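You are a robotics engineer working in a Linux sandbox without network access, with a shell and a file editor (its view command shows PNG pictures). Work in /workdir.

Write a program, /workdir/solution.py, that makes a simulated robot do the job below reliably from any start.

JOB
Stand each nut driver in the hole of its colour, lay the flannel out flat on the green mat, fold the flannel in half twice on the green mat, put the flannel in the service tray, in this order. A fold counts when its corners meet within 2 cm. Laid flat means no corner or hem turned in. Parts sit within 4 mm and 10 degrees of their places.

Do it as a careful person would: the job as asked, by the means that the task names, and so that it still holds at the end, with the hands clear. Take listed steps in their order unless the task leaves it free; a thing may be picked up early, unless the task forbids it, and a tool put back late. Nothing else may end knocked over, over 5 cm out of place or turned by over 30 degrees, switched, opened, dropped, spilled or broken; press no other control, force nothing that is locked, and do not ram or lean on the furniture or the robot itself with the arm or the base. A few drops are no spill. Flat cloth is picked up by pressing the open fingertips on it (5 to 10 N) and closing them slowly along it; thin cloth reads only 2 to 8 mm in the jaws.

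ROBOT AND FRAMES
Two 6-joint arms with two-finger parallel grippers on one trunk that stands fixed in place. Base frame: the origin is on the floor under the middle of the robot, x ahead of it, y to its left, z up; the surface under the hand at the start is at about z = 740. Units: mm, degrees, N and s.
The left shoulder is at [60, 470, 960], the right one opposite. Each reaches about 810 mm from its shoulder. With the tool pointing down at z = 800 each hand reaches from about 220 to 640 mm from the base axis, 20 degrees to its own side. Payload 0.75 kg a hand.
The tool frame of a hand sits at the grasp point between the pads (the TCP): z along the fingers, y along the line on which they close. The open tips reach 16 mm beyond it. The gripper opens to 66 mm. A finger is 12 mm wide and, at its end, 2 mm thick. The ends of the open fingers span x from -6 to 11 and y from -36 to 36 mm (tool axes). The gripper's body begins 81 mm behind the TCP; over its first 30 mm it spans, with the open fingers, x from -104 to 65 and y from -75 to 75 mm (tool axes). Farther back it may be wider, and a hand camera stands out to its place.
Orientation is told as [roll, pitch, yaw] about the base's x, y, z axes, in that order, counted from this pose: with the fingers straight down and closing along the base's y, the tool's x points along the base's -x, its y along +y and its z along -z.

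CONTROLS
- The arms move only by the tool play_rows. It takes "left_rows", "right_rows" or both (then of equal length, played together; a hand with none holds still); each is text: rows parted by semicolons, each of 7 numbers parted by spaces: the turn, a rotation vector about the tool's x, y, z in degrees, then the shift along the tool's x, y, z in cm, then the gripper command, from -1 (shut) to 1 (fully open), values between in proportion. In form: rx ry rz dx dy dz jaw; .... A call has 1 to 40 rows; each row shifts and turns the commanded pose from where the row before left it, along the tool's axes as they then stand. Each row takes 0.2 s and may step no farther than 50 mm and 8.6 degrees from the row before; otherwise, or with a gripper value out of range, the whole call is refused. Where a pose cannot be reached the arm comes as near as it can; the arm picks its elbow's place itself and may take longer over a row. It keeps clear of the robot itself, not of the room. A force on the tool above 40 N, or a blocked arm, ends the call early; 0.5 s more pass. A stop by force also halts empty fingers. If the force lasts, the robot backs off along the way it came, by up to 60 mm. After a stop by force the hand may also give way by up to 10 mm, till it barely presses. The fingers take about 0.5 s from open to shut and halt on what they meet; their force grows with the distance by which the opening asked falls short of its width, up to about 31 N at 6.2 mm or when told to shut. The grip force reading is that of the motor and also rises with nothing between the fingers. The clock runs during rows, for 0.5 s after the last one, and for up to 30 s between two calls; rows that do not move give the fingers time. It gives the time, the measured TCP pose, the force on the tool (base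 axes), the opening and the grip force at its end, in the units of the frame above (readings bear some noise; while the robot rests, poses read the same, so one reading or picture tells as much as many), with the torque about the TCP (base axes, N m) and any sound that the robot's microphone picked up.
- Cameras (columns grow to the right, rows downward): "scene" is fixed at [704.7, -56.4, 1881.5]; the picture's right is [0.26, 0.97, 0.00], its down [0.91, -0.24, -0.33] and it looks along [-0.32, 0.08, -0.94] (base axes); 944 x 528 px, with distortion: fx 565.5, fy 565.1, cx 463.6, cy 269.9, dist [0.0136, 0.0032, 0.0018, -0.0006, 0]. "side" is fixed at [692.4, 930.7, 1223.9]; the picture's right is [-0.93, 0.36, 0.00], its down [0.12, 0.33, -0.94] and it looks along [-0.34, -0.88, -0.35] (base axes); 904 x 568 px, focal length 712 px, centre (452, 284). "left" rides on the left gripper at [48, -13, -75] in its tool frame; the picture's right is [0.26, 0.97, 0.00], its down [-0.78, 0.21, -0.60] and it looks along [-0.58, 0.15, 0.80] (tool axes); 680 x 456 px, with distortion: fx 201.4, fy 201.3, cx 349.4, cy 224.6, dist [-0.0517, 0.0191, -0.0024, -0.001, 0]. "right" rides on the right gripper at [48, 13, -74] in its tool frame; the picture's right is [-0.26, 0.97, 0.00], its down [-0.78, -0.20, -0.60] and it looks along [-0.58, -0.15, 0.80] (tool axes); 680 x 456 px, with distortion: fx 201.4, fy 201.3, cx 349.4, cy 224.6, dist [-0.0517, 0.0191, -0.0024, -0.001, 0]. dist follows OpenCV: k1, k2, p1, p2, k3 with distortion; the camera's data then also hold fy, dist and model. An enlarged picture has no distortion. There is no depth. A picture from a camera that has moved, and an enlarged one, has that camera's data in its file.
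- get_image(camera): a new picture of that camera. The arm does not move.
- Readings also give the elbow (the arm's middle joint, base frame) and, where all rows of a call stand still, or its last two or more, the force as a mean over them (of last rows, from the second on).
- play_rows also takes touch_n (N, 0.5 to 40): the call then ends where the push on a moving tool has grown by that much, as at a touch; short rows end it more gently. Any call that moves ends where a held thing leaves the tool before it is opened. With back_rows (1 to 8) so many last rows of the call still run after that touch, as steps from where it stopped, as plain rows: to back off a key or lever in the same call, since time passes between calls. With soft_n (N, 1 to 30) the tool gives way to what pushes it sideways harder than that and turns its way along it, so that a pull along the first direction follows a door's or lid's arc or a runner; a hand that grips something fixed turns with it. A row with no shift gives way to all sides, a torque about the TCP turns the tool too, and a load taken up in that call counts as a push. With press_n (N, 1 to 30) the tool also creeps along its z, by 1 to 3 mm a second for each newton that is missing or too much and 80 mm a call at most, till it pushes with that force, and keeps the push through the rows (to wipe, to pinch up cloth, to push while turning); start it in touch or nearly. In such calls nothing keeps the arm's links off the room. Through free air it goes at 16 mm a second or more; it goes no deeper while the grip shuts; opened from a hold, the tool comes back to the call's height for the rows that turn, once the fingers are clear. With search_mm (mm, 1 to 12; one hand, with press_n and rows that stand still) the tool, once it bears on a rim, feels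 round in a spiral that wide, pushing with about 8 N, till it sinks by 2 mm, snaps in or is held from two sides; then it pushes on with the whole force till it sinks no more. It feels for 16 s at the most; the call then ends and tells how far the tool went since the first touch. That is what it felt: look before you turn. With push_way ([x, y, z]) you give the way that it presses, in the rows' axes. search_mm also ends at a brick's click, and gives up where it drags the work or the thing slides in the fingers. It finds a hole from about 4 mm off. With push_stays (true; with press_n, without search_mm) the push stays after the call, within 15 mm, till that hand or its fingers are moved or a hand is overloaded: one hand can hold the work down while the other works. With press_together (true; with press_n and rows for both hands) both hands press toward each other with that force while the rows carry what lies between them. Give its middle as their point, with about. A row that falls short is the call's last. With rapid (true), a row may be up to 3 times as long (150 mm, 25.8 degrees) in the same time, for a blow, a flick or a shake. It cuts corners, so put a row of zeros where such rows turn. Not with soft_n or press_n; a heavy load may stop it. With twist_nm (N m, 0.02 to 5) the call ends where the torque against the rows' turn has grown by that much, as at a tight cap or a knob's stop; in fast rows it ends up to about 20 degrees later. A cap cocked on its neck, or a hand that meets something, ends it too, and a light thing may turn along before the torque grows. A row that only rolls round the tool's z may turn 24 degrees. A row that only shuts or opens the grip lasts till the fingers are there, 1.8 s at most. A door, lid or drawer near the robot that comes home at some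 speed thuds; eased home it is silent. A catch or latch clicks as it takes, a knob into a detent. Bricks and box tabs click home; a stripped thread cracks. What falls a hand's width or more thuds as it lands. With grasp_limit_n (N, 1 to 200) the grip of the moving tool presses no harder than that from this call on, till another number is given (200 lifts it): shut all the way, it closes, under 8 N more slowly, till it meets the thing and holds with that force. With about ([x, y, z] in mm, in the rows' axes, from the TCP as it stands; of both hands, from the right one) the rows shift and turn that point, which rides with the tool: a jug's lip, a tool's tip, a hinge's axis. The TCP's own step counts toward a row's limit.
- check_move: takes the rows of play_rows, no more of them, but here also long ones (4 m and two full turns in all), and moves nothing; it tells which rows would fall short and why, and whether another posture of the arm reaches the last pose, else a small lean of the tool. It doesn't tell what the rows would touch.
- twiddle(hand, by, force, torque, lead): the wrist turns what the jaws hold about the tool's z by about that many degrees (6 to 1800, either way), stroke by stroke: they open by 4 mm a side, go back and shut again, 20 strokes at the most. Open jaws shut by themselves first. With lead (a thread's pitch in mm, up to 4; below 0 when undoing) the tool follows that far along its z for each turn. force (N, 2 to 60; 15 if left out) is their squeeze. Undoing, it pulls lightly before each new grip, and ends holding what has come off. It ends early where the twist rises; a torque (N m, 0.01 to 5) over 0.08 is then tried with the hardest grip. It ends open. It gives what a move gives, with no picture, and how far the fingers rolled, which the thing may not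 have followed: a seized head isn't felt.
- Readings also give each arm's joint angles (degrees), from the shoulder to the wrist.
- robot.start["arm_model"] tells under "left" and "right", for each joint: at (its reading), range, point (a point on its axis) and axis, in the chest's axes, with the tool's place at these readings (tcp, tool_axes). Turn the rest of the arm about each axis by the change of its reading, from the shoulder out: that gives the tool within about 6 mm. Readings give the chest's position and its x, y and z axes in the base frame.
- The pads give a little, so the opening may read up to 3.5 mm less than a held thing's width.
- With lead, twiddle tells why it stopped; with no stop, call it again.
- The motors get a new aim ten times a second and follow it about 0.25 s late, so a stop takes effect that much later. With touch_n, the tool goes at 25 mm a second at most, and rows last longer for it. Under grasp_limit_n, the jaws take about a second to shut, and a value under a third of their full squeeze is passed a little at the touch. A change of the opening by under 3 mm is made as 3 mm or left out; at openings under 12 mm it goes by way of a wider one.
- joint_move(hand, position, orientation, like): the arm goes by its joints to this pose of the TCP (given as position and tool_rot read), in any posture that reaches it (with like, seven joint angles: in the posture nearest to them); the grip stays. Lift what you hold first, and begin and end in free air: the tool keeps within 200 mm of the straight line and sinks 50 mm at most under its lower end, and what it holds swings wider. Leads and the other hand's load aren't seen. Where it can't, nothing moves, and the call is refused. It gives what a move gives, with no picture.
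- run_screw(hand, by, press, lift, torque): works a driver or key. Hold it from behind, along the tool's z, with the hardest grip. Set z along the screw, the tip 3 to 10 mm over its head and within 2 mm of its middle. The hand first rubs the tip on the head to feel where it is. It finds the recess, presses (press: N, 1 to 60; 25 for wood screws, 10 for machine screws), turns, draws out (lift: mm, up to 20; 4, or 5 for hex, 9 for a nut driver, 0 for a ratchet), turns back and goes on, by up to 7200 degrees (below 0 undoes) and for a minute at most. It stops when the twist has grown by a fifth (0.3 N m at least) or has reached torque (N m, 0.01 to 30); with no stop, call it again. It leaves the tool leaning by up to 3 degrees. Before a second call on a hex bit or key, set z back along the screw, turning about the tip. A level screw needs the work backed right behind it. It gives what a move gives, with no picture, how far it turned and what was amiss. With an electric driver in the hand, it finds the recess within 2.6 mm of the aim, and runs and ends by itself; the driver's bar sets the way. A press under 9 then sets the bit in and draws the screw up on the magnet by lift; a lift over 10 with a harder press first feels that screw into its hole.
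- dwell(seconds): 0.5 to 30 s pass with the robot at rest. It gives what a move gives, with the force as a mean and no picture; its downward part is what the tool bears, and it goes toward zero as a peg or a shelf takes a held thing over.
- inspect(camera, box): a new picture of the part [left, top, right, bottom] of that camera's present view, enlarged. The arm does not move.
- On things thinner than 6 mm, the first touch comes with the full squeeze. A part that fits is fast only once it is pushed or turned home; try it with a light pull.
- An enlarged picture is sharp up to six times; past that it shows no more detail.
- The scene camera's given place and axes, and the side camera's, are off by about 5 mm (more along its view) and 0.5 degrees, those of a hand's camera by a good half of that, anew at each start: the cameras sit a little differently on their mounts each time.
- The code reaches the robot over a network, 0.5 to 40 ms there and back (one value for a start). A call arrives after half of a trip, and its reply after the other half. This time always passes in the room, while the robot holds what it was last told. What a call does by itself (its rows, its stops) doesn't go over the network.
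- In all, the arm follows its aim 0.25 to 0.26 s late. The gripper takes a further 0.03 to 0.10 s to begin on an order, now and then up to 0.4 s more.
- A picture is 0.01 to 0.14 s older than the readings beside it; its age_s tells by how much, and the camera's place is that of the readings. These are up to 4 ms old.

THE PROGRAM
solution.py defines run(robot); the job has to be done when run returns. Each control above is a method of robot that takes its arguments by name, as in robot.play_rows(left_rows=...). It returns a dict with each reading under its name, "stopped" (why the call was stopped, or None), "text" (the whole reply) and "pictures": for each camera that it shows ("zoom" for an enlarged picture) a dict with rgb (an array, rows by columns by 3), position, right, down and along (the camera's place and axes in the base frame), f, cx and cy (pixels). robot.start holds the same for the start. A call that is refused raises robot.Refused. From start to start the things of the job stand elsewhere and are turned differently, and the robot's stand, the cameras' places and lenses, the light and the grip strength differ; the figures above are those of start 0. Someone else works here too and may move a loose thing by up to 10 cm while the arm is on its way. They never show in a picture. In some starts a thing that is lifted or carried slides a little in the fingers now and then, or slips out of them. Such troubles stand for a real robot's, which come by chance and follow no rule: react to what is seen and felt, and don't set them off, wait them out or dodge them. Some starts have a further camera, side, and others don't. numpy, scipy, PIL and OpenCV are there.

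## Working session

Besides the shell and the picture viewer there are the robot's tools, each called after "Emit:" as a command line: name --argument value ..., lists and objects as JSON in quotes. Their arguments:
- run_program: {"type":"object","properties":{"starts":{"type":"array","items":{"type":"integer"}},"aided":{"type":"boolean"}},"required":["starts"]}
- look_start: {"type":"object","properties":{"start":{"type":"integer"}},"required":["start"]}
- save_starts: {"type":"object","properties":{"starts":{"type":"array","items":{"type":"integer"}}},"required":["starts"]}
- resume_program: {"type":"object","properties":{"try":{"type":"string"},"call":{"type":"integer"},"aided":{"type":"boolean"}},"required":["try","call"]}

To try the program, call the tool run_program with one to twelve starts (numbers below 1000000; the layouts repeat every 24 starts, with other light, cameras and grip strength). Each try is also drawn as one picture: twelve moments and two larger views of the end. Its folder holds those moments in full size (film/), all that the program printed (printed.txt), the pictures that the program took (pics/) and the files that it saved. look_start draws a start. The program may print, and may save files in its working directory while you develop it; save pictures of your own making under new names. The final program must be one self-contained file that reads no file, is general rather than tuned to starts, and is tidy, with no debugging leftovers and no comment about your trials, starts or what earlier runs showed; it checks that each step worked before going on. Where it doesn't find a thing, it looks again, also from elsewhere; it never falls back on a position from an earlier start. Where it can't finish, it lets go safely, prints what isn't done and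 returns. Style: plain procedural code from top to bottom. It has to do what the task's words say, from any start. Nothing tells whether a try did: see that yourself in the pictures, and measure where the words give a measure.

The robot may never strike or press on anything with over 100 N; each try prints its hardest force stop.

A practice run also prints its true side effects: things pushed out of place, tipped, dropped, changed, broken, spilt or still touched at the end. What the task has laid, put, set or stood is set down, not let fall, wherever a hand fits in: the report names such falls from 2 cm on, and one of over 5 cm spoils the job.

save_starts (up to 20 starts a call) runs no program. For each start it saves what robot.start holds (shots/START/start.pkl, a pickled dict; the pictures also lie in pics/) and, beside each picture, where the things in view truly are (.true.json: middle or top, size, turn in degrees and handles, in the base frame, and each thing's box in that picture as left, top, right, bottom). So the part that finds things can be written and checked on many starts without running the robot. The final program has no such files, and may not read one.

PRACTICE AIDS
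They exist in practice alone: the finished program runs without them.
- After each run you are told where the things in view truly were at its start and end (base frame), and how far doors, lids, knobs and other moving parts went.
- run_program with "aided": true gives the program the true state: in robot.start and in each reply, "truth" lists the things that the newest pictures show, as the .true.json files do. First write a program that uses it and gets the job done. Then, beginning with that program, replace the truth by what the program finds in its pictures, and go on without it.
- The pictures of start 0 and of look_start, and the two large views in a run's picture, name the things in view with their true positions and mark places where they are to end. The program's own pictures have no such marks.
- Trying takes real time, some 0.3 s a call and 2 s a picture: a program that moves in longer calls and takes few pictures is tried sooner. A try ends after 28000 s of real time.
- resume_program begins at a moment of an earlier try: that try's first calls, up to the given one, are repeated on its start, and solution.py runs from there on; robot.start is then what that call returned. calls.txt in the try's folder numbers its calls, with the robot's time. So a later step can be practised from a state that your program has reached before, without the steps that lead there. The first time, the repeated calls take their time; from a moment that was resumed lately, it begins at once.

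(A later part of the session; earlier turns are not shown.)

```bash
cd /workdir; cat src/b_cameras.py src/e_survey.py src/g_standing.py; cat dev/mt.sh dev/mk.sh dev/fl.sh dev/sl.sh dev/x.sh
```

```text
# ---------------------------------------------------------------- cameras

def project(camera, points):
    d = np.asarray(points, float) - camera["position"]
    depth = np.maximum(d @ camera["along"], 1e-3)
    x, y = d @ camera["right"] / depth, d @ camera["down"] / depth
    k = camera.get("dist")
    if k is not None:
        r2 = np.minimum(x * x + y * y, 9.0)
        gain = 1 + k[0] * r2 + k[1] * r2 ** 2 + k[4] * r2 ** 3
        x, y = (x * gain + 2 * k[2] * x * y + k[3] * (r2 + 2 * x * x),
                y * gain + k[2] * (r2 + 2 * y * y) + 2 * k[3] * x * y)
    return np.stack([camera["cx"] + camera["f"] * x,
                     camera["cy"] + camera.get("fy", camera["f"]) * y], -1)


def sight_lines(camera, pixels):
    lens = np.array([[camera["f"], 0, camera["cx"]],
                     [0, camera.get("fy", camera["f"]), camera["cy"]], [0, 0, 1]])
    dist = np.zeros(5) if camera.get("dist") is None else np.asarray(camera["dist"], float)
    xy = cv2.undistortPointsIter(np.asarray(pixels, float).reshape(-1, 1, 2), lens, dist,
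                                 None, None, (3, 30, 1e-6)).reshape(-1, 2)
    return unit(xy[:, :1] * camera["right"] + xy[:, 1:] * camera["down"] + camera["along"])


def meet_level(origin, rays, z):
    """Where sight lines meet a level plane; those that miss it end far away."""
    return origin + rays * ((origin[2] - z) / np.maximum(-rays[..., 2:], 1e-3))


def in_picture(camera, points, border=2):
    pixels = project(camera, points)
    height, width = camera["rgb"].shape[:2]
    return np.all((pixels > border) & (pixels < np.array([width, height]) - 1 - border), -1)


def sample(image, pixels):
    grid = np.clip(np.asarray(pixels, np.float32), -9, 9999)
    values = cv2.remap(image, grid.reshape(len(grid), -1, 2), None, cv2.INTER_LINEAR)
    return values.reshape(grid.shape[:-1] + image.shape[2:])


def top_view(camera, centre, half, z, cell=1.0):
    """The picture laid on a level plane: colours, places and validity, indexed by x, y."""
    half = np.broadcast_to(half, 2)
    xs, ys = (centre[i] + np.arange(-half[i], half[i] + cell / 2, cell) for i in (0, 1))
    places = at_height(np.stack(np.meshgrid(xs, ys, indexing="ij"), -1), z)
    image = camera["rgb"].astype(np.float32)
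    blur = 0.4 * cell * camera["f"] / length(at_height(centre, z) - camera["position"])
    if blur > 0.5:
        image = cv2.GaussianBlur(image, (0, 0), blur)
    return sample(image, project(camera, places)), places[..., :2], in_picture(camera, places)


def tint(rgb):
    """Red and blue against green, on a log scale: free of the brightness."""
    level = np.log(np.asarray(rgb, np.float32) + 8)
    return np.stack([level[..., 0] - level[..., 1], level[..., 2] - level[..., 1]], -1)


def shifted(camera, rotation, shift):
    moved = dict(camera, position=rotation @ camera["position"] + shift)
    for key in ("right", "down", "along"):
        moved[key] = rotation @ camera[key]
    return moved


def camera_error(name, reading, model, mount):
    """The rigid motion from a camera's given pose to its true one."""
    if name not in HANDS:
        rotation, given = turned(mount[3:]), S.lens[name]["position"]
        return rotation, given + mount[:3] - rotation @ given
    given, given_axes = tool_pose(name, reading, S.lens[name]["position"], AS_READ)
    place, axes = tool_pose(name, reading, S.lens[name]["position"] + mount[:3], model)
    rotation = axes @ turned(mount[3:]) @ given_axes.T
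    return rotation, place - rotation @ given


def corrected(name, picture, reading):
    return shifted(picture, *camera_error(name, reading, S.model.get(name), S.mount[name]))


def camera_at(name, q=None):
    """A camera as it truly stands, with its arm at these joint angles."""
    if name not in HANDS:
        return corrected(name, S.lens[name], None)
    place, axes = tool_pose(name, q, TCP, AS_READ)
    return corrected(name, shifted(S.lens[name], axes, place), q)


def take_picture(name):
    picture = S.robot.get_image(camera=name)["pictures"][name]
    record(name, corrected(name, picture, S.reading.get(name)))  # DEV
    return corrected(name, picture, S.reading.get(name))


def take_close_up(name, points):
    """An enlarged picture that holds these points, as far as the camera sees them."""
    camera = camera_at(name, S.reading.get(name))
    size = np.array(camera["rgb"].shape[1::-1], float)
    pixels = np.clip(project(camera, points), 0, size)
    low, high = pixels.min(0), pixels.max(0)
    half = np.maximum((high - low) / 2, size / 14)
    middle = np.clip((low + high) / 2, half, size - half)
    box = [int(round(v)) for v in np.r_[middle - half, middle + half]]
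    reply = S.robot.inspect(camera=name, box=box)
    S.truth = reply.get("truth")  # DEV
    record(name + "z", corrected(name, reply["pictures"]["zoom"], S.reading.get(name)))  # DEV
    return corrected(name, reply["pictures"]["zoom"], S.reading.get(name))


def square_round(centre, half, z):
    return at_height(centre[:2] + half * np.array([[-1, -1], [1, -1], [1, 1], [-1, 1]]), z)


# ---------------------------------------------------------------- getting to know the workplace

# Where a hand looks from: distance, turn of the arm, height, turn of the tool, lean.
MAT_VIEWS = ((330, -14, 900, 45, 0), (500, -8, 960, -50, 20), (420, 4, 890, -65, 0),
             (560, 6, 900, 55, 15), (300, 14, 980, -20, 0), (450, 14, 930, 75, 0))
RAIL_VIEWS = ((-110, -70, 930, 25, 5), (-70, 0, 900, -10, 15), (-110, 70, 930, -35, 5))


def add_view(views, name):
    picture = S.robot.get_image(camera=name)["pictures"][name]
    views.append(SimpleNamespace(name=name, picture=picture, reading=S.reading.get(name), rings={}))


def look_from(views, hand, place, yaw, lean):
    """Take a calibration picture from this place or, if it is too far, from nearer by."""
    home = SHOULDER[hand][:2]
    for share in (1.0, 0.92, 0.84, 0.76):
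        xy = np.clip(home + share * (place[:2] - home), [250, -620], [900, 480])
        options = [q for q in postures(hand, at_height(xy, place[2]), tool_axes(yaw, lean), margin=3) if q[2] > 36]
        if options:
            travel(hand, max(options, key=lambda q: q[4]), floor=880)
            settle([hand], 8.0)
            add_view(views, hand)
            return


def survey():
    """Find the mat and the holes, and calibrate arms and cameras on them."""
    everywhere = square_round(np.array([480.0, 0.0]), 300, TABLE_Z)
    for hand in HANDS:
        anchor(hand)
    park(HANDS, everywhere)
    for _ in range(3):
        camera = take_picture("scene")
        S.mat = find_mat(camera)
        rings = np.array([ring[0] for ring in find_rings(camera, [550, 0], (400, 750))])
        if S.mat is not None and in_one_row(rings).sum() >= 3:
            break
        park(HANDS, everywhere + [-100, 0, 0])
    else:
        raise Trouble("the mat or the tray is not to be seen")
    S.tray = tray_frame(rings[in_one_row(rings)])
    first_sight = S.mat
    for attempt in range(3):
        views, S.mat = [], first_sight
        forget_calibration()
        park(HANDS, mat_corners())
        add_view(views, "scene")
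        for hand in HANDS:
            middle = np.clip(bearing(hand, S.mat), -52, 52)
            for reach, turn, z, yaw, lean in MAT_VIEWS:
                place = SHOULDER[hand][:2] + (reach - 25 * attempt) * direction(middle + turn)
                look_from(views, hand, at_height(place, z + 25 * attempt), middle + turn + yaw, lean)
            for x, y, z, yaw, lean in RAIL_VIEWS if distance_from(hand, S.tray) < 850 else ():
                place = from_frame(S.tray, [x - 25 * attempt, y])
                look_from(views, hand, at_height(place, z), S.tray[2] + yaw, lean)
            park([hand], everywhere)
        if calibrate(views):
            log("survey", S.mat, S.holes, S.model, S.mount, S.lag)  # DEV
            S.tray = tray_frame(np.array(list(S.holes.values())))
            return
    raise Trouble("the holes were not found, or the cameras could not be calibrated")


def look_for_drivers():
    """Look from above for all drivers that don't stand yet."""
    park(HANDS, tray_corners(60))
    camera = take_close_up("scene", tray_corners(30))
    S.lying = {colour: find_driver(camera, colour, from_frame(S.tray, [-130, 0]), 190)
               for colour in COLOURS if colour not in S.standing}
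    log("lying", {c: d and np.r_[d.middle, d.heading] for c, d in S.lying.items()})  # DEV


def search_driver(colour):
    """Look for a lying driver in the tray and round it, from above and then with the hands."""
    look_for_drivers()
    driver = S.lying[colour]
    for x, y in ((0, 0), (0, -1), (1, 0), (0, 1), (1, -1), (1, 1)):
        centre = from_frame(S.tray, [-130 + 220 * x, 220 * y])
        driver = driver or find_driver(take_close_up("scene", square_round(centre, 220, TABLE_Z)), colour, centre, 150)
    for x, y in ((-170, 0), (-170, -90), (-170, 90), (-80, 0), (-80, -90), (-80, 90), (-130, -230), (80, 0)):
        centre = from_frame(S.tray, [x, y])
        hand = min(HANDS, key=lambda hand: distance_from(hand, centre))
        options = postures(hand, at_height(centre, 900), tool_axes(bearing(hand, centre), -5), margin=2)
        if options and not driver:
            park([other_hand(hand)], mat_corners())
            travel(hand, max(options, key=lambda q: q[4]), FULLY_OPEN)
            driver = find_driver(take_picture(hand), colour, centre, 110)
    return driver


def draw_clear(driver):
    """With the shut fingertips on its handle, draw a driver that no hand can grip away from the rail."""
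    back = at_height(-direction(S.tray[2]), 0)
    top = driver.middle - 5 * back + 5 * UP
    options = ((hand, q) for hand in sorted(HANDS, key=lambda hand: distance_from(hand, top)) for lean in (30, 40, 20)
               for q in postures(hand, top, tool_axes(S.tray[2], lean), TIP, 1) if elbow_room(hand, q) > -4 and q[4] > 0)
    hand, q = next(options, (None, None))
    if hand and within(S.tray, ((-120, -157), (-25, 157)), top):
        park([other_hand(hand)], mat_corners())
        travel(hand, line(hand, q, top + 40 * UP + 20 * back)[-1], 0.0)
        move(hand, top + 16 * UP, step=10)
        settle([hand], 2.0)
        move(hand, top, step=5)
        move(hand, top + 70 * back, step=8)
        move(hand, top + 80 * back + 60 * UP, step=15)


def pick_up_driver(colour):
    """Grip a driver by its handle and lift it; returns the grip, or None."""
    driver = S.lying.get(colour)
    for _ in range(6):
        driver = driver or search_driver(colour)
        if not driver:
            return None
        grip = plan_grip(driver, colour)
        if not grip:
            draw_clear(driver)
            driver = None
            continue
        hand, axes = grip.hand, tool_axes(driver.heading + grip.roll, grip.lean)
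        park([other_hand(hand)], mat_corners())
        above = grip_place(driver) + 65 * UP + at_height(20 * unit(axes[:2, 0]), 0)
        travel(hand, line(hand, grip.posture, above, point=grip.point)[-1], FULLY_OPEN, 835)
        camera = take_picture(hand)
        expected, driver = driver, find_driver(camera, colour, driver.middle, 40)
        log("look", colour, expected, driver and np.r_[driver.middle - expected.middle, driver.heading])  # DEV
        if driver and length(driver.middle - expected.middle) < 12 and abs(wrap(driver.heading - expected.heading)) < 10:
            break
    else:
        return None
    S.lying[colour] = None
    place, axes = grip_place(driver), tool_axes(driver.heading + grip.roll, grip.lean)
    move(hand, place + 28 * UP, axes, grip.point, 12, 38.0)
    settle([hand], 2.0, grip.point)
    move(hand, place, axes, grip.point, 5, touch_n=14)
    if now_at(hand, grip.point)[0][2] < place[2] + 7:
        set_opening([hand], 0.0, 1)
        set_opening([hand], 0.0, 2)
    place, axes = now_at(hand, TCP)
    grip.way = axes.T @ at_height(direction(driver.heading), 0)
    grip.tip = axes.T @ (driver.middle - place) + (DRIVER_LENGTH - HANDLE_LENGTH / 2) * grip.way
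    grip.way[1] = grip.tip[1] = 0.0
    S.held = dict(vars(grip), colour=colour)  # DEV
    if not holds_driver(hand):
        set_opening([hand], 38.0)
    move(hand, aimed_at(hand)[0] + 50 * UP, step=15)
    anchor(hand)
    return grip if holds_driver(hand) else None


def holds_driver(hand):
    return 16 < width(hand) < 27


def carry_driver(grip, end):
    """Swing a held driver to a posture; returns whether it is there and still held."""
    load = [grip.tip, grip.tip - DRIVER_LENGTH * grip.way]
    for _ in range(3):
        stopped = follow({grip.hand: swing(grip.hand, S.goal[grip.hand], end, load, 12, 30)})
        if not stopped or not holds_driver(grip.hand):
            break
        move(grip.hand, aimed_at(grip.hand)[0] + 30 * UP, step=15)
        anchor(grip.hand)
    return not stopped and holds_driver(grip.hand)


def lay_driver(colour, grip):
    """Set a held driver down in the tray, to be gripped afresh."""
    hand, low = grip.hand, laying_posture(grip, free_slot(colour))
    low = grip.posture if low is None else low
    place, axes = tool_pose(hand, low, grip.point)
    if carry_driver(grip, line(hand, low, place + 55 * UP, point=grip.point)[-1]):
        move(hand, place + 25 * UP, axes, grip.point, 10)
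        move(hand, place + 2 * UP, axes, grip.point, 5, touch_n=14)
    set_opening([hand], 38.0)
    move(hand, aimed_at(hand)[0] + 50 * UP, step=15)


def lower_onto(hand, place, axes, tip):
    """Come down to a place with every joint from the same side each time, so that misses repeat."""
    high = line(hand, S.goal[hand], place + 11 * UP, axes, tip, 12)
    end = solve_near(hand, place, axes, high[-1], tip)
    back = high[-1] - end
    back = np.where(back < -0.05, -1, 1) * np.maximum(np.abs(back), 0.35)
    return follow({hand: high + [end + share * back for share in (1, 1, 0.7, 0.4, 0.15, 0)]})


def enter_hole(grip, hole, axes):
    """Bring the socket over a hole by sight and try it; returns whether it went in."""
    hand, aim, tries = grip.hand, hole.copy(), 0
    for look in range(10):
        lower_onto(hand, at_height(aim, RAIL_Z + 4), axes, grip.tip)
        camera = take_close_up(hand, square_round(hole, 26, RAIL_Z))
        seen = holds_driver(hand) and find_socket(camera, hole)
        if not seen:
            return False
        ray = unit(at_height(seen[1], RAIL_Z) - camera["position"])
        miss = seen[0] - meet_level(camera["position"], ray, now_at(hand, grip.tip)[0][2])[:2]
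        log("socket", "hole", seen[0] - hole, "miss", miss, "tip", now_at(hand, grip.tip)[0] - at_height(hole, RAIL_Z), S.size)  # DEV
        if length(miss) > 0.8 + 0.1 * look:
            aim = aim + 0.85 * miss
            if length(aim - hole) > 13:
                return False
            continue
        move(hand, at_height(aim, RAIL_Z - 13), axes, grip.tip, 4)
        height = now_at(hand, grip.tip)[0][2] - RAIL_Z
        log("tried", height, now_at(hand, grip.tip)[0] - aimed_at(hand, grip.tip)[0])  # DEV
        if height < -9.5:
            return True
        take_close_up(hand, square_round(hole, 26, RAIL_Z))  # DEV
        grip.tip, tries = grip.tip + 0.6 * (height + 1) * grip.way, tries + 1
        if tries == 3:
            break
    return False


def stand_driver(colour, grip):
    """Stand a held driver in its hole and let go; returns whether it was let go in the hole."""
    hand, hole = grip.hand, S.holes[colour]
    plan = plan_standing(hand, hole, grip.tip, grip.way, S.goal[hand])
    if plan is None:
        return False
    axes, before = tool_pose(hand, plan[1])[1], at_height(hole - 50 * direction(S.tray[2]), RAIL_Z + 35)
    if not carry_driver(grip, line(hand, plan[1], before, axes, grip.tip)[-1]):
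        return False
    move(hand, at_height(hole, RAIL_Z + 22), axes, grip.tip, 12)
    if enter_hole(grip, hole, axes):
        move(hand, at_height(aimed_at(hand, grip.tip)[0], RAIL_Z - HOLE_DEPTH + 3), axes, grip.tip, 6)
        tip = now_at(hand, grip.tip)[0]
        log("deep", tip - at_height(hole, RAIL_Z), tip - aimed_at(hand, grip.tip)[0])  # DEV
        take_close_up(hand, square_round(hole, 30, RAIL_Z))  # DEV
        if tip[2] < RAIL_Z - HOLE_DEPTH + 14 and length(tip - aimed_at(hand, grip.tip)[0]) < 11:
            set_opening([hand], 40.0)
            move(hand, aimed_at(hand)[0] - 55 * axes[:, 2], step=15)
            S.standing.add(colour)
            return True
    move(hand, at_height(aimed_at(hand, grip.tip)[0], RAIL_Z + 30), axes, grip.tip, 8)
    anchor(hand)
    move(hand, before, axes, grip.tip, 12)
    return False


def stand_drivers():
    look_for_drivers()
    for _ in range(5):
        for colour in COLOURS:
            grip = colour not in S.standing and pick_up_driver(colour)
            if grip and not (grip.stands and stand_driver(colour, grip)):
                log("FAILED", colour, width(grip.hand))  # DEV
                if holds_driver(grip.hand):
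                    lay_driver(colour, grip)
                look_for_drivers()
        if len(S.standing) == len(COLOURS):
            return
    raise Trouble("not standing: " + ", ".join(colour for colour in COLOURS if colour not in S.standing))


#!/bin/bash
# mx.sh RUN STATE 'body' : resume main with dev/x1.py helpers
cd /workdir; 
{ cat dev/x1.py; echo; echo "def run(robot):"; echo "    take_over(robot, '/workdir/runs/$1/$2.pkl'); S.limit = 1e9"; echo "    try:"; echo "$3" | sed 's/^/        /'; echo "    except Exception as e:"; echo "        import traceback; log(traceback.format_exc()); print('EXC', repr(e)[:100])"; } > dev/m_tmp.py
python3 dev/build.py dev/m_tmp.py
#!/bin/bash
# mk.sh RUN STATE 'python body' : build a resume main
cd /workdir; python3 dev/res.py $1 $2
{ echo "def run(robot):"; echo "    load_state(robot, '/workdir/runs/$1/$2.pkl'); note(robot.start); S.limit = 1e9"; echo "    try:"; echo "$3" | sed 's/^/        /'; echo "    except Exception as e:"; echo "        import traceback; log(traceback.format_exc()); print('EXC', repr(e)[:100])"; } > dev/m_tmp.py
python3 dev/build.py dev/m_tmp.py
#!/bin/bash
# fl.sh RUNNO starts... : short fold and stow log
r=$1; shift
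for s in "$@"; do echo "== $s"; grep -a "^GAPS\|^ROLL\|^LAID\|^FOLDED\|^TURNED\|^turn \|^MISHAP fold\|CLOSE STOP\|^HELD fold\|^FOLD AT\|^slide\|passed its\|short$\|^MOVED\|Error\|^Trouble\|^STATE flat\|^STATE after" /workdir/runs/${r}_start$s/log.txt | sed 's/^\[ *[0-9]* *\([0-9]*\).*fell short/short@\1/; s/^\[ *[0-9]* *\([0-9]*\).*passed its.*/FORCE@\1/; s/^ *TEXT.*//; s/array//g; s/  */ /g' | cut -c1-130; done
#!/bin/bash
# sl.sh RUNNO starts... : short spreading log
r=$1; shift
for s in "$@"; do echo "== $s"; awk '/STATE after1/{f=1} f' /workdir/runs/${r}_start$s/log.txt | grep -a "^DO\|^MISHAP\|^SPAN\|HELD hem False\|^slide\|STATE round\|STATE f\|^flat.*share \(0.9\|1\)\|short$\|passed its\|^MOVED\|Error\|^Mishap\|^Trouble\|^LAY OUT\|MISSED\|CLOSE STOP" | sed 's/STATE round\([0-9]*\) t \([0-9]*\).*/#\1@\2/; s/^DO //; s/\(SPAN [0-9]*\).*/\1/; s/^\[ *[0-9]* *\([0-9]*\).*fell short/short@\1/; s/^\[ *[0-9]* *\([0-9]*\).*passed its.*/FORCE@\1/; s/^ *TEXT.*//; s/array//; s/^LAY OUT flung \(.\).*short/\1/; s/^slide \(\[[^]]*\]\).*/slide\1/; s/\(share [0-9.]*\).*/\1/; s/\([0-9]\)\.[0-9]\?\([] ]\)/\1\2/g; s/  */ /g; s/^flat? //; s/share //; s/dent /d/' | uniq | cut -c1-70 | tr '\n' ';'; echo; done
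#!/bin/bash
cd /workdir; d=$(ls -d runs/[0-9]* | tail -1); date; grep -a "^GAPS\|^T4\|^TIPS\|^HELD\|^END\|TEXT\|Error\|short$" $d/log.txt | cut -c1-200; r=$(basename $d); PATS="${PATS:-h*.jpg}" python3 dev/pick.py ${1:-6} ${2:-320} ${r/start/}:0-999
```

```bash
cd /workdir; cat dev/m_tmp.py | tail -30; grep -av "^\[\|^   pic\|^TRUTH\|^cloth" runs/100_start5/log.txt | cut -c1-220 | tail -90
```

```text
    true4("released", way); gaps("released", way); topsnap(packet.middle, 130); zsnap(square_round(packet.middle, 110, TABLE_Z))
    return packet


def pat(hand, spots):
    path = [reaching(hand, above_mat(spots[0], -4), 0)]
    for spot in spots:
        for height in (30, 30, 18, 8, 0, -5, -5, 10, 24, 30):
            path += line(hand, path[-1], above_mat(spot, height), count=1)
    travel(hand, path[1], 0.0, TABLE_Z + 100)
    settle([hand], 2.0)
    follow({hand: path[1:] + line(hand, path[-1], above_mat(spots[-1], 70), count=2)})
    set_opening([hand], 30.0)


def back_on(strip, shift):
    corners, way = strip_end(strip)
    slide(strip, [corners.mean(0) - 300 * direction(way)], -shift * direction(way))
    strip = look_at_cloth()
    corners, way = strip_end(strip)
    pat("right", corners[0] + 10 * direction(way + 90) - np.array([[36], [55], [75], [100], [130], [165], [196]]) * direction(way))
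    strip = look_at_cloth(); zsnap(square_round(corners.mean(0), 130, TABLE_Z))
    return strip

def run(robot):
    load_state(robot, '/workdir/runs/099_start5/edge.pkl'); note(robot.start); S.limit = 1e9
    try:
        fold2(look_at_cloth(), 62.0, ((0.01, 14, 30), (0.05, 26, -15), (0.13, 34, -50), (0.35, 42, -35), (0.7, 46, -5), (0.97, 46, 10)), (22, 15), -4.0); save_state("fold2")
    except Exception as e:
        import traceback; log(traceback.format_exc()); print('EXC', repr(e)[:100])
END [[-202.94188674214186, -282.44538926845973], [-35.96468240404808, -285.2045977481647]] -91.41618197824226
END bite 25.469766069308207
TIPS [ 86 -24  -3] [66.0]
TIPS [ 83 -27 -39] [66.0]
HELD fold 2.4 32.1
GAPS2 held [374, -8, 18] [399, 19, 17] [2, 18, 11] 3d 399 xy 399
TIPS [ 83 -18 -12] [2.4]
T4 held tip [-140, -258, 7] [[-50, 121, 1], [-56, -277, -5], [-38, -278, -16], [-24, 96, 2]]
lead end [-140.5 -254.6] 14 30 29.999999999999996
T4 share 0.01 tip [-137, -255, 15] [[-50, 121, 1], [-58, -278, 6], [-38, -285, 2], [-24, 96, 2]]
TOP 39 [ 398.4 -437.2] [[489, -62, 741], [479, -460, 746], [498, -468, 742], [515, -87, 742]]
lead end [-140.2 -240.8] 26 -15 -14.999999999999998
T4 share 0.05 tip [-140, -241, 26] [[-49, 120, 1], [-61, -264, 36], [-45, -276, 36], [-23, 95, 1]]
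TOP 40 [ 396.5 -422.9] [[490, -63, 741], [475, -446, 775], [491, -460, 776], [516, -88, 741]]
lead end [-139.8 -213.2] 34 -50 -50.0
T4 share 0.13 tip [-140, -214, 34] [[-49, 120, 1], [-61, -186, 22], [-55, -155, 11], [-23, 95, 1]]
TOP 41 [ 396.5 -395.4] [[490, -63, 741], [478, -370, 769], [483, -337, 757], [516, -88, 741]]
lead end [-138.5 -137.2] 42 -35 -35.0
T4 share 0.35 tip [-139, -140, 41] [[-49, 120, 1], [-68, -110, 23], [-52, -92, 11], [-23, 95, 2]]
TOP 42 [ 397.9 -322.2] [[490, -63, 741], [469, -291, 764], [484, -274, 750], [516, -88, 742]]
lead end [-136.5  -16.5] 46 -5 -4.999999999999999
T4 share 0.70 tip [-137, -21, 44] [[-49, 120, 1], [-59, 3, 45], [-39, 21, 47], [-23, 95, 2]]
TOP 43 [ 400.8 -202.8] [[490, -63, 741], [479, -178, 785], [499, -161, 787], [516, -88, 742]]
lead end [-135.    76.7] 46 10 9.999999999999998
T4 share 0.97 tip [-135, 72, 43] [[-49, 121, 1], [-55, 88, 56], [-32, 98, 64], [-24, 98, 1]]
TOP 44 [ 403.7 -109.8] [[490, -62, 741], [484, -95, 797], [507, -85, 804], [515, -85, 741]]
lead end [-134.8   87. ] 22 15 14.999999999999998
T4 lowered tip [-136, 89, 23] [[-48, 121, 1], [-57, 106, 42], [-35, 113, 51], [-22, 103, 1]]
TIPS [79 16 18] [2.5]
T4 released tip [-286, -290, 253] [[-48, 121, 1], [-53, 127, 10], [-31, 141, 8], [-21, 106, 1]]
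GAPS2 released [7, 5, 9] [20, -17, 7] [-14, -27, 0] 3d 40 xy 39
TOP 47 [ 424.8 -149.5] [[491, -62, 741], [486, -55, 750], [508, -42, 748], [518, -77, 741]]
STATE fold2 t 384.1
```

```bash
cd /workdir; cat src/c_landmarks.py | sed -n 1,140p; cat dev/mock.py dev/t60.py
```

```text
# ---------------------------------------------------------------- the mat and the holes

COLOURS = ("black", "blue", "green", "yellow", "orange", "red")
MAT_SIDES = np.array([[1.0, 0.0], [0.0, 1.0], [-1.0, 0.0], [0.0, -1.0]])


def is_green(rgb):
    shade = tint(rgb)
    return (shade[..., 0] < -0.12) & (shade[..., 1] < -0.05) & (rgb[..., 1] > 30)


def mat_outline(picture):
    """Pixels where the green of the mat meets the bare table, and the outward way at each."""
    image = picture["rgb"].astype(np.float32)
    green = is_green(cv2.GaussianBlur(image, (0, 0), 1.0)).astype(np.uint8)
    green = cv2.morphologyEx(green, cv2.MORPH_OPEN, np.ones((7, 7), np.uint8))
    contours = [c[::5, 0] for c in cv2.findContours(green, cv2.RETR_EXTERNAL, cv2.CHAIN_APPROX_NONE)[0]
                if cv2.contourArea(c) > 1200]
    if not contours:
        return np.zeros((0, 2)), np.zeros((0, 2))
    pixels = np.vstack(contours).astype(float)
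    slope = np.gradient(cv2.GaussianBlur(green.astype(np.float32), (0, 0), 3.0))
    outward = -unit(sample(np.dstack(slope[::-1]), pixels))
    steps = np.arange(-4.0, 4.1, 0.5)
    for _ in range(2):
        profile = sample(image, pixels[:, None] + steps[:, None] * outward[:, None])
        inner, outer = profile[:, :3].mean(1), profile[:, -3:].mean(1)
        rise = outer[:, 0] - inner[:, 0]
        share = (profile[..., 0] - inner[:, :1]) / np.maximum(rise, 1.0)[:, None]
        pixels = pixels + np.clip(4.25 - 0.5 * share.sum(1), -3, 3)[:, None] * outward
    shade = tint(outer)
    good = (is_green(inner) & (rise > 30) & (outer[:, 1] > inner[:, 1])
            & (shade[:, 0] > -0.05) & (shade[:, 0] < 0.4) & (shade[:, 1] > tint(inner)[:, 1] - 0.08))
    return pixels[good], outward[good]


def find_mat(camera):
    """The mat's frame (x, y, yaw), with its short side along the frame's x."""
    pixels, outward = mat_outline(camera)
    if len(pixels) < 40:
        return None
    places, ways = outline_on_table(camera, pixels, outward)
    near = (length(places) < 1300) & (places[:, 0] > 0)
    places, ways = places[near], ways[near]
    yaw = np.degrees(np.angle(np.sum((ways[:, 0] + 1j * ways[:, 1]) ** 4))) / 4
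    best = (0, None)
    for turn in (yaw, wrap(yaw + 90, 180)):
        local, normal = to_frame(np.array([0, 0, turn]), places), to_frame(np.array([0, 0, turn]), ways)
        middle, votes = np.zeros(2), 0
        for i in (0, 1):
            side = np.abs(normal[:, i]) > 0.9
            guesses = local[side, i] - np.sign(normal[side, i]) * MAT_HALF[i]
            if len(guesses) == 0:
                return None
            support = (np.abs(guesses[:, None] - guesses) < 12).sum(1)
            middle[i] = np.median(guesses[np.abs(guesses - guesses[support.argmax()]) < 12])
            votes += support.max()
        if votes > best[0]:
            best = (votes, np.r_[about_z(turn)[:2, :2] @ middle, turn])
    return best[1] if best[0] > 40 else None


def outline_on_table(camera, pixels, outward):
    along = outward[:, ::-1] * [-1, 1]
    places, beside, beyond = (meet_level(camera["position"], sight_lines(camera, p), TABLE_Z)[:, :2]
                              for p in (pixels, pixels + along, pixels + outward))
    ways = unit(beside - places)[:, ::-1] * [-1, 1]
    return places, ways * np.sign(np.sum(ways * (beyond - places), 1))[:, None]


def mat_sightings(camera, picture, tolerance):
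    """Sight lines of the uncorrected picture to the mat's sides, with the side of each."""
    pixels, outward = mat_outline(picture)
    if len(pixels) < 5:
        return np.zeros((0, 3)), np.zeros(0, int)
    places, ways = outline_on_table(camera, pixels, outward)
    match = to_frame(np.array([0, 0, S.mat[2]]), ways) @ MAT_SIDES.T
    side = match.argmax(1)
    miss = np.sum(to_frame(S.mat, places) * MAT_SIDES[side], 1) - MAT_HALF[side % 2]
    good = (match.max(1) > 0.93) & (np.abs(miss) < tolerance * length(at_height(places, TABLE_Z) - camera["position"]))
    if S.tray is not None:
        rays = sight_lines(camera, pixels)
        for z in (TABLE_Z + 30, RAIL_Z):
            good &= ~within(S.tray, TRAY_OUTSIDE, meet_level(camera["position"], rays, z), 6)
    good &= np.bincount(side[good], minlength=4)[side] >= 8
    return sight_lines(picture, pixels)[good], side[good]


def band_mean(view, inner, outer):
    """Mean colour and its scatter in a ring round each cell of a top view."""
    radius = np.hypot(*np.mgrid[-outer:outer + 1, -outer:outer + 1])
    kernel = ((radius >= inner) & (radius <= outer)).astype(np.float32)
    kernel /= kernel.sum()
    mean = cv2.filter2D(view, -1, kernel)
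    scatter = cv2.filter2D(view * view, -1, kernel) - mean * mean
    return mean, np.sqrt(np.maximum(scatter.sum(-1), 0))


def ring_middle(camera, guess):
    """The middle of a coloured ring from its outer edge, or None where too little is seen."""
    middle = np.array(guess[:2], float)
    spokes = direction(np.arange(0, 360, 7.5)).T
    radii = np.arange(RING_RADIUS - 5, RING_RADIUS + 5.1, 0.5)
    image = camera["rgb"].astype(np.float32)
    for _ in range(3):
        points = at_height(middle + radii[:, None] * spokes[:, None], RAIL_Z)
        profile = sample(image, project(camera, points))
        inner, outer = profile[:, :4].mean(1), profile[:, -4:].mean(1)
        paint, wood = np.median(inner, 0), np.median(outer, 0)
        contrast = length(paint - wood)
        good = ((length(inner - paint) < 0.5 * contrast) & (length(outer - wood) < 0.6 * contrast)
                & in_picture(camera, points).all(1))
        if good.sum() < 22 or contrast < 20:
            return None
        span = inner - outer
        share = np.sum((profile - outer[:, None]) * span[:, None], -1) / (length(span)[:, None] ** 2 + 1)
        edge = radii[0] - 0.25 + 0.5 * np.clip(share, -0.1, 1.1).sum(1)
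        fit = least_squares(lambda x: np.r_[spokes[good] @ x[:2] + x[2] - edge[good], x[2] - RING_RADIUS],
                            [0, 0, RING_RADIUS], loss="soft_l1", f_scale=0.4)
        middle += fit.x[:2]
    return middle if abs(fit.x[2] - RING_RADIUS) < 1.5 and np.median(np.abs(fit.fun)) < 0.7 else None


def find_rings(camera, centre, half):
    """The rings round empty holes near a place: a list of (middle, hue counted from purple, brightness against the wood)."""
    view, places, _ = top_view(camera, centre, np.add(half, 24), RAIL_Z)
    core, _ = band_mean(view, 0, 3)
    paint, mottle = band_mean(view, 9, 13)
    wood, grain = band_mean(view, 19, 22)
    score = np.minimum(length(paint - wood), 2 * length(paint - core)) / (mottle + 0.5 * grain + 10)
    score[(core.max(-1) > 0.85 * paint.max(-1)) | (wood[..., 0] < wood[..., 2])] = 0
    peaks = np.argwhere((score == ndimage.maximum_filter(score, 31)) & (score > 0.6))
    rings = []
    for i, j in sorted(peaks, key=lambda ij: -score[tuple(ij)])[:12]:
        middle = ring_middle(camera, places[i, j])
        if middle is not None:
            hue = cv2.cvtColor(paint[i:i + 1, j:j + 1], cv2.COLOR_RGB2HSV)[0, 0, 0]
            rings.append((middle, (hue + 60) % 360, paint[i, j].max() / wood[i, j].max()))
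    return rings

# kinematic mock: MOCK.cloth = corners (near-left, near-right, far-right, far-left) in mat frame
exec(open('/workdir/dev/lib.py').read())
os.makedirs('/tmp/mock', exist_ok=True); os.chdir('/tmp/mock')
MOCK = SimpleNamespace(cloth=None, verbose=False, stripes=[17, 107, 197, 287, 377], w=3.0, rows=0)
def mock_state(mat=None, path='/workdir/runs/093_start76/flat.pkl'):
    vars(S).update(pickle.load(open(path, 'rb'))); S.cap = 1e9; S.robot = None
    if mat is not None:
        d = np.r_[np.array(mat, float) - S.mat[:2], 0]; S.mat = S.mat + d; S.tray = S.tray + d
        S.holes = {k: v + d[:2] for k, v in S.holes.items()}
    MOCK.rows = 0
def log(*a):
    if MOCK.verbose: print(*a)
def play(commands, openings, **options):
    for hand, path in commands.items():
        qs = np.array([S.reading[hand]] + list(path)); jump = np.abs(np.diff(qs, axis=0)).max()
        low = min(headroom(hand, q, ground=TABLE_Z - 100) for q in qs[1:])
        if jump > 25 or qs[:, 2].min() < 28 or low < 0 or (qs < JOINT_LOW + .2).any() or (qs > JOINT_HIGH - .2).any():
            print("   !!", hand, sys._getframe(2).f_code.co_name, sys._getframe(3).f_code.co_name, "jump %.0f q3 %.0f room %.0f" % (jump, qs[:, 2].min(), low), qs[-1])
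        S.reading[hand] = path[-1] - S.lead[hand]; S.opening[hand] = openings[hand][-1]; S.last[hand + "_width"] = max(S.opening[hand], MOCK.w); S.last[hand + "_grasp_force"] = 25
    MOCK.rows += len(path) + 2.5
    gap = arms_apart("left", S.reading["left"])
    if gap < 5: print("   !! arms apart %.0f" % gap, sys._getframe(2).f_code.co_name)
    return None
def go_by_joints(hand, q): S.adrift[hand] = False; return True
def take_close_up(name, points):
    cam = dict(camera_at("scene")); k = 2
    cam = dict(cam, f=cam["f"] * k, cx=cam["cx"] * k, cy=cam["cy"] * k); cam.pop("dist", None); cam.pop("fy", None); cam.pop("model", None)
    im = np.full((528 * k, 944 * k, 3), 90, np.uint8); px = lambda p, z=TABLE_Z + 3: (project(cam, at_height(p, z)) * 16).astype(np.int32)
    cv2.fillPoly(im, [px(mat_corners()[:, :2])], (110, 175, 120), shift=4)
    c = from_frame(S.mat, np.array(MOCK.cloth, float)); cv2.fillPoly(im, [px(c)], (240, 205, 50), shift=4)
    u = unit(c[1] - c[0])
    for s in MOCK.stripes:
        if s < length(c[1] - c[0]): cv2.fillPoly(im, [px(np.array([c[0] + (s - 3) * u, c[0] + (s + 3) * u, c[3] + (s + 3) * u, c[3] + (s - 3) * u]))], (200, 70, 50), shift=4)
    cam["rgb"] = im; return cam
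for n in "describe gaps tipsnap snap topsnap zsnap corner_snaps save_state true4 record".split(): globals()[n] = lambda *a, **k: None
def rect(x0, y0, dx, dy, turn=0):
    return np.array([x0, y0]) + from_frame(np.array([0, 0, turn]), np.array([[0, 0], [0, -dy], [dx, -dy], [dx, 0]], float))
LAYOUTS = {0: (440, -128), 1: (490, -178), 2: (440, -328), 3: (490, -78), 5: (540, -178), 6: (440, -228), 7: (590, -178), 10: (490, -378), 14: (390, 22), 18: (490, -278), 20: (440, -278)}
exec(open('/workdir/dev/mock.py').read())
exec(open('/workdir/dev/x1.py').read()); true4 = lambda *a: None
real_far = far_edge
for lay in map(int, sys.argv[1:]):
    print("layout", lay); mock_state(LAYOUTS[lay]); MOCK.verbose = len(sys.argv) == 2
    h = home_corner(); MOCK.cloth = rect(h[0], h[1], 335, 392)
    cloth = look_at_cloth()
    MOCK.cloth = rect(-195, h[1], 165, 392)
    try:
        strip = fold1(cloth)
        x = max(-105, 325 - S.mat[0]) - 82
        MOCK.cloth = rect(x, 101, 165, 392); strip = look_at_cloth()
        fold2(strip)
    except Trouble as e: print("TROUBLE", e)
    print("rows s", MOCK.rows / 5)
```

```bash
cd /workdir; ls runs | grep 093; bash dev/fl.sh 093 $(ls runs | grep 093_ | sed 's/093_start//') 2>/dev/null | grep -a "^==\|GAPS1 lowered\|GAPS1 patted\|FOLDED\|HELD fold\|FOLD AT\|GAPS2 \(wall\|look\|held\)\|MISHAP" | cut -c1-110 | head -90
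```

```text
093_start72
093_start73
093_start74
093_start75
093_start76
093_start77
093_start78
093_start79
093_start82
093_start86
093_start90
093_start92
== 72
GAPS1 lowered [37, -7, 6] [-29, -2, 10] 3d 39
GAPS1 patted [62, -2, 6] [-52, -3, 1] 3d 63
FOLDED? [402.1 148.3 386.1 142.9] [149. 154.3] share 0.460
MISHAP fold the near edge could not be taken
== 73
GAPS1 lowered [-50, -17, 0] [-41, -9, 19] 3d 53
GAPS1 patted [-1, -5, 9] [-5, -8, 5] 3d 11
FOLDED? [398.1 165.9 392.1 163.9] [168.3 165. ] share 0.508
FOLDED? [165.6 200.4 167. 207.4] [210. 205.7] share 0.272
MISHAP fold the corners of a fold do not meet
== 74
GAPS1 lowered [40, 6, 11] [-44, 0, 9] 3d 45
GAPS1 patted [-12, -1, 11] [-2, 0, 4] 3d 16
FOLDED? [401.1 158.6 392.9 162.1] [165.6 163.4] share 0.504
MISHAP fold the folded flannel is out of reach
== 75
== 76
GAPS1 lowered [-32, -7, 10] [-37, -1, 9] 3d 38
GAPS1 patted [2, -2, 4] [-1, -1, 2] 3d 5
FOLDED? [397.1 167.7 396.5 165.7] [167.4 167.4] share 0.513
FOLDED? [166.9 180.7 171.6 180.4] [157. 196.7] share 0.239
FOLD AT [-158.9 -1.1] -171.16480750465658
GAPS2 look [-50, -5, 5] [-43, -2, 7] [1, -1, 2] 3d 52 xy 51
FOLD AT [-111.1 -221.6] -90.2451362847664
GAPS2 look [-51, -6, 5] [-44, -2, 8] [0, -1, 2] 3d 52 xy 51
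FOLD AT [-102.4 -292.6] -88.26995891858219
GAPS2 look [-49, -6, 6] [-45, 0, 9] [1, -1, 3] 3d 50 xy 50
HELD fold 3.8 29.0
GAPS2 held [-52, -8, 5] [-47, -2, 8] [0, -2, 4] 3d 53 xy 53
GAPS2 wall [-50, -6, 4] [-43, -2, 7] [1, -2, 4] 3d 51 xy 51
FOLD AT [-66.1 322.7] 90.03828557251661
GAPS2 look [-50, -6, 4] [-44, -1, 6] [1, -1, 3] 3d 51 xy 51
HELD fold 0.0 21.1
GAPS2 held [-50, -6, 4] [-44, -1, 6] [1, -1, 3] 3d 51 xy 51
FOLD AT [-65. 323.1] 89.47096567159039
GAPS2 look [-50, -6, 4] [-44, -1, 6] [1, -1, 3] 3d 51 xy 51
HELD fold 0.0 22.5
GAPS2 held [-50, -6, 4] [-44, -1, 6] [1, -1, 3] 3d 51 xy 51
FOLD AT [-63.5 322. ] 89.37699954458664
GAPS2 look [-50, -7, 4] [-44, -1, 6] [1, -1, 3] 3d 51 xy 51
HELD fold 0.0 23.0
GAPS2 held [-50, -7, 4] [-44, -1, 6] [1, -1, 3] 3d 51 xy 51
FOLD AT [-63. 322.] 89.23098932253686
GAPS2 look [-50, -7, 4] [-44, -2, 7] [1, -1, 3] 3d 51 xy 51
HELD fold 0.0 22.9
GAPS2 held [-50, -7, 4] [-44, -2, 6] [1, -1, 3] 3d 51 xy 51
FOLD AT [-62.8 322. ] 89.04576522194479
GAPS2 look [-50, -7, 4] [-44, -2, 6] [1, -1, 3] 3d 51 xy 51
HELD fold 0.0 21.4
GAPS2 held [-50, -7, 4] [-44, -2, 6] [1, -1, 3] 3d 51 xy 51
== 77
GAPS1 lowered [-33, -15, 11] [-39, -12, 20] 3d 45
GAPS1 patted [7, -11, 12] [14, -3, 7] 3d 18
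FOLDED? [402.9 167.8 396.8 156.7] [163. 171.4] share 0.511
FOLDED? [183. 201.1 163.7 198. ] [193.8 218.5] share 0.295
MISHAP fold the corners of a fold do not meet
== 78
GAPS1 lowered [-36, 2, 13] [-17, -5, 13] 3d 38
GAPS1 patted [-32, 6, 6] [-44, -1, 2] 3d 44
FOLDED? [404.3 151.6 385.4 150. ] [149.2 152.4] share 0.458
MISHAP fold the near edge could not be taken
== 79
== 82
MISHAP fold the near edge could not be taken
MISHAP fold the near edge could not be taken
MISHAP fold the near edge could not be taken
MISHAP fold the near edge could not be taken
MISHAP fold the near edge could not be taken
MISHAP fold the near edge could not be taken
== 86
GAPS1 lowered [-42, -7, 9] [-34, 7, 22] 3d 44
GAPS1 patted [1, -4, 4] [-4, 1, 11] 3d 12
FOLDED? [395.6 171. 392.7 162.4] [165.8 164.1] share 0.507
MISHAP fold the near edge could not be taken
== 90
GAPS1 lowered [35, 5, 12] [-39, 3, 20] 3d 44
GAPS1 patted [-1, 3, 1] [3, -1, 7] 3d 8
FOLDED? [397.7 169. 399.2 163.2] [165.4 167.5] share 0.509
MISHAP fold the folded flannel is out of reach
GAPS1 lowered [-38, -14, 11] [-3, 21, 35] 3d 42
GAPS1 patted [-57, -16, 7] [-44, 6, 7] 3d 60
FOLDED? [400.6 149.1 388.8 151. ] [150.9 153.7] share 0.461
MISHAP fold the folded flannel is out of reach
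== 92
```

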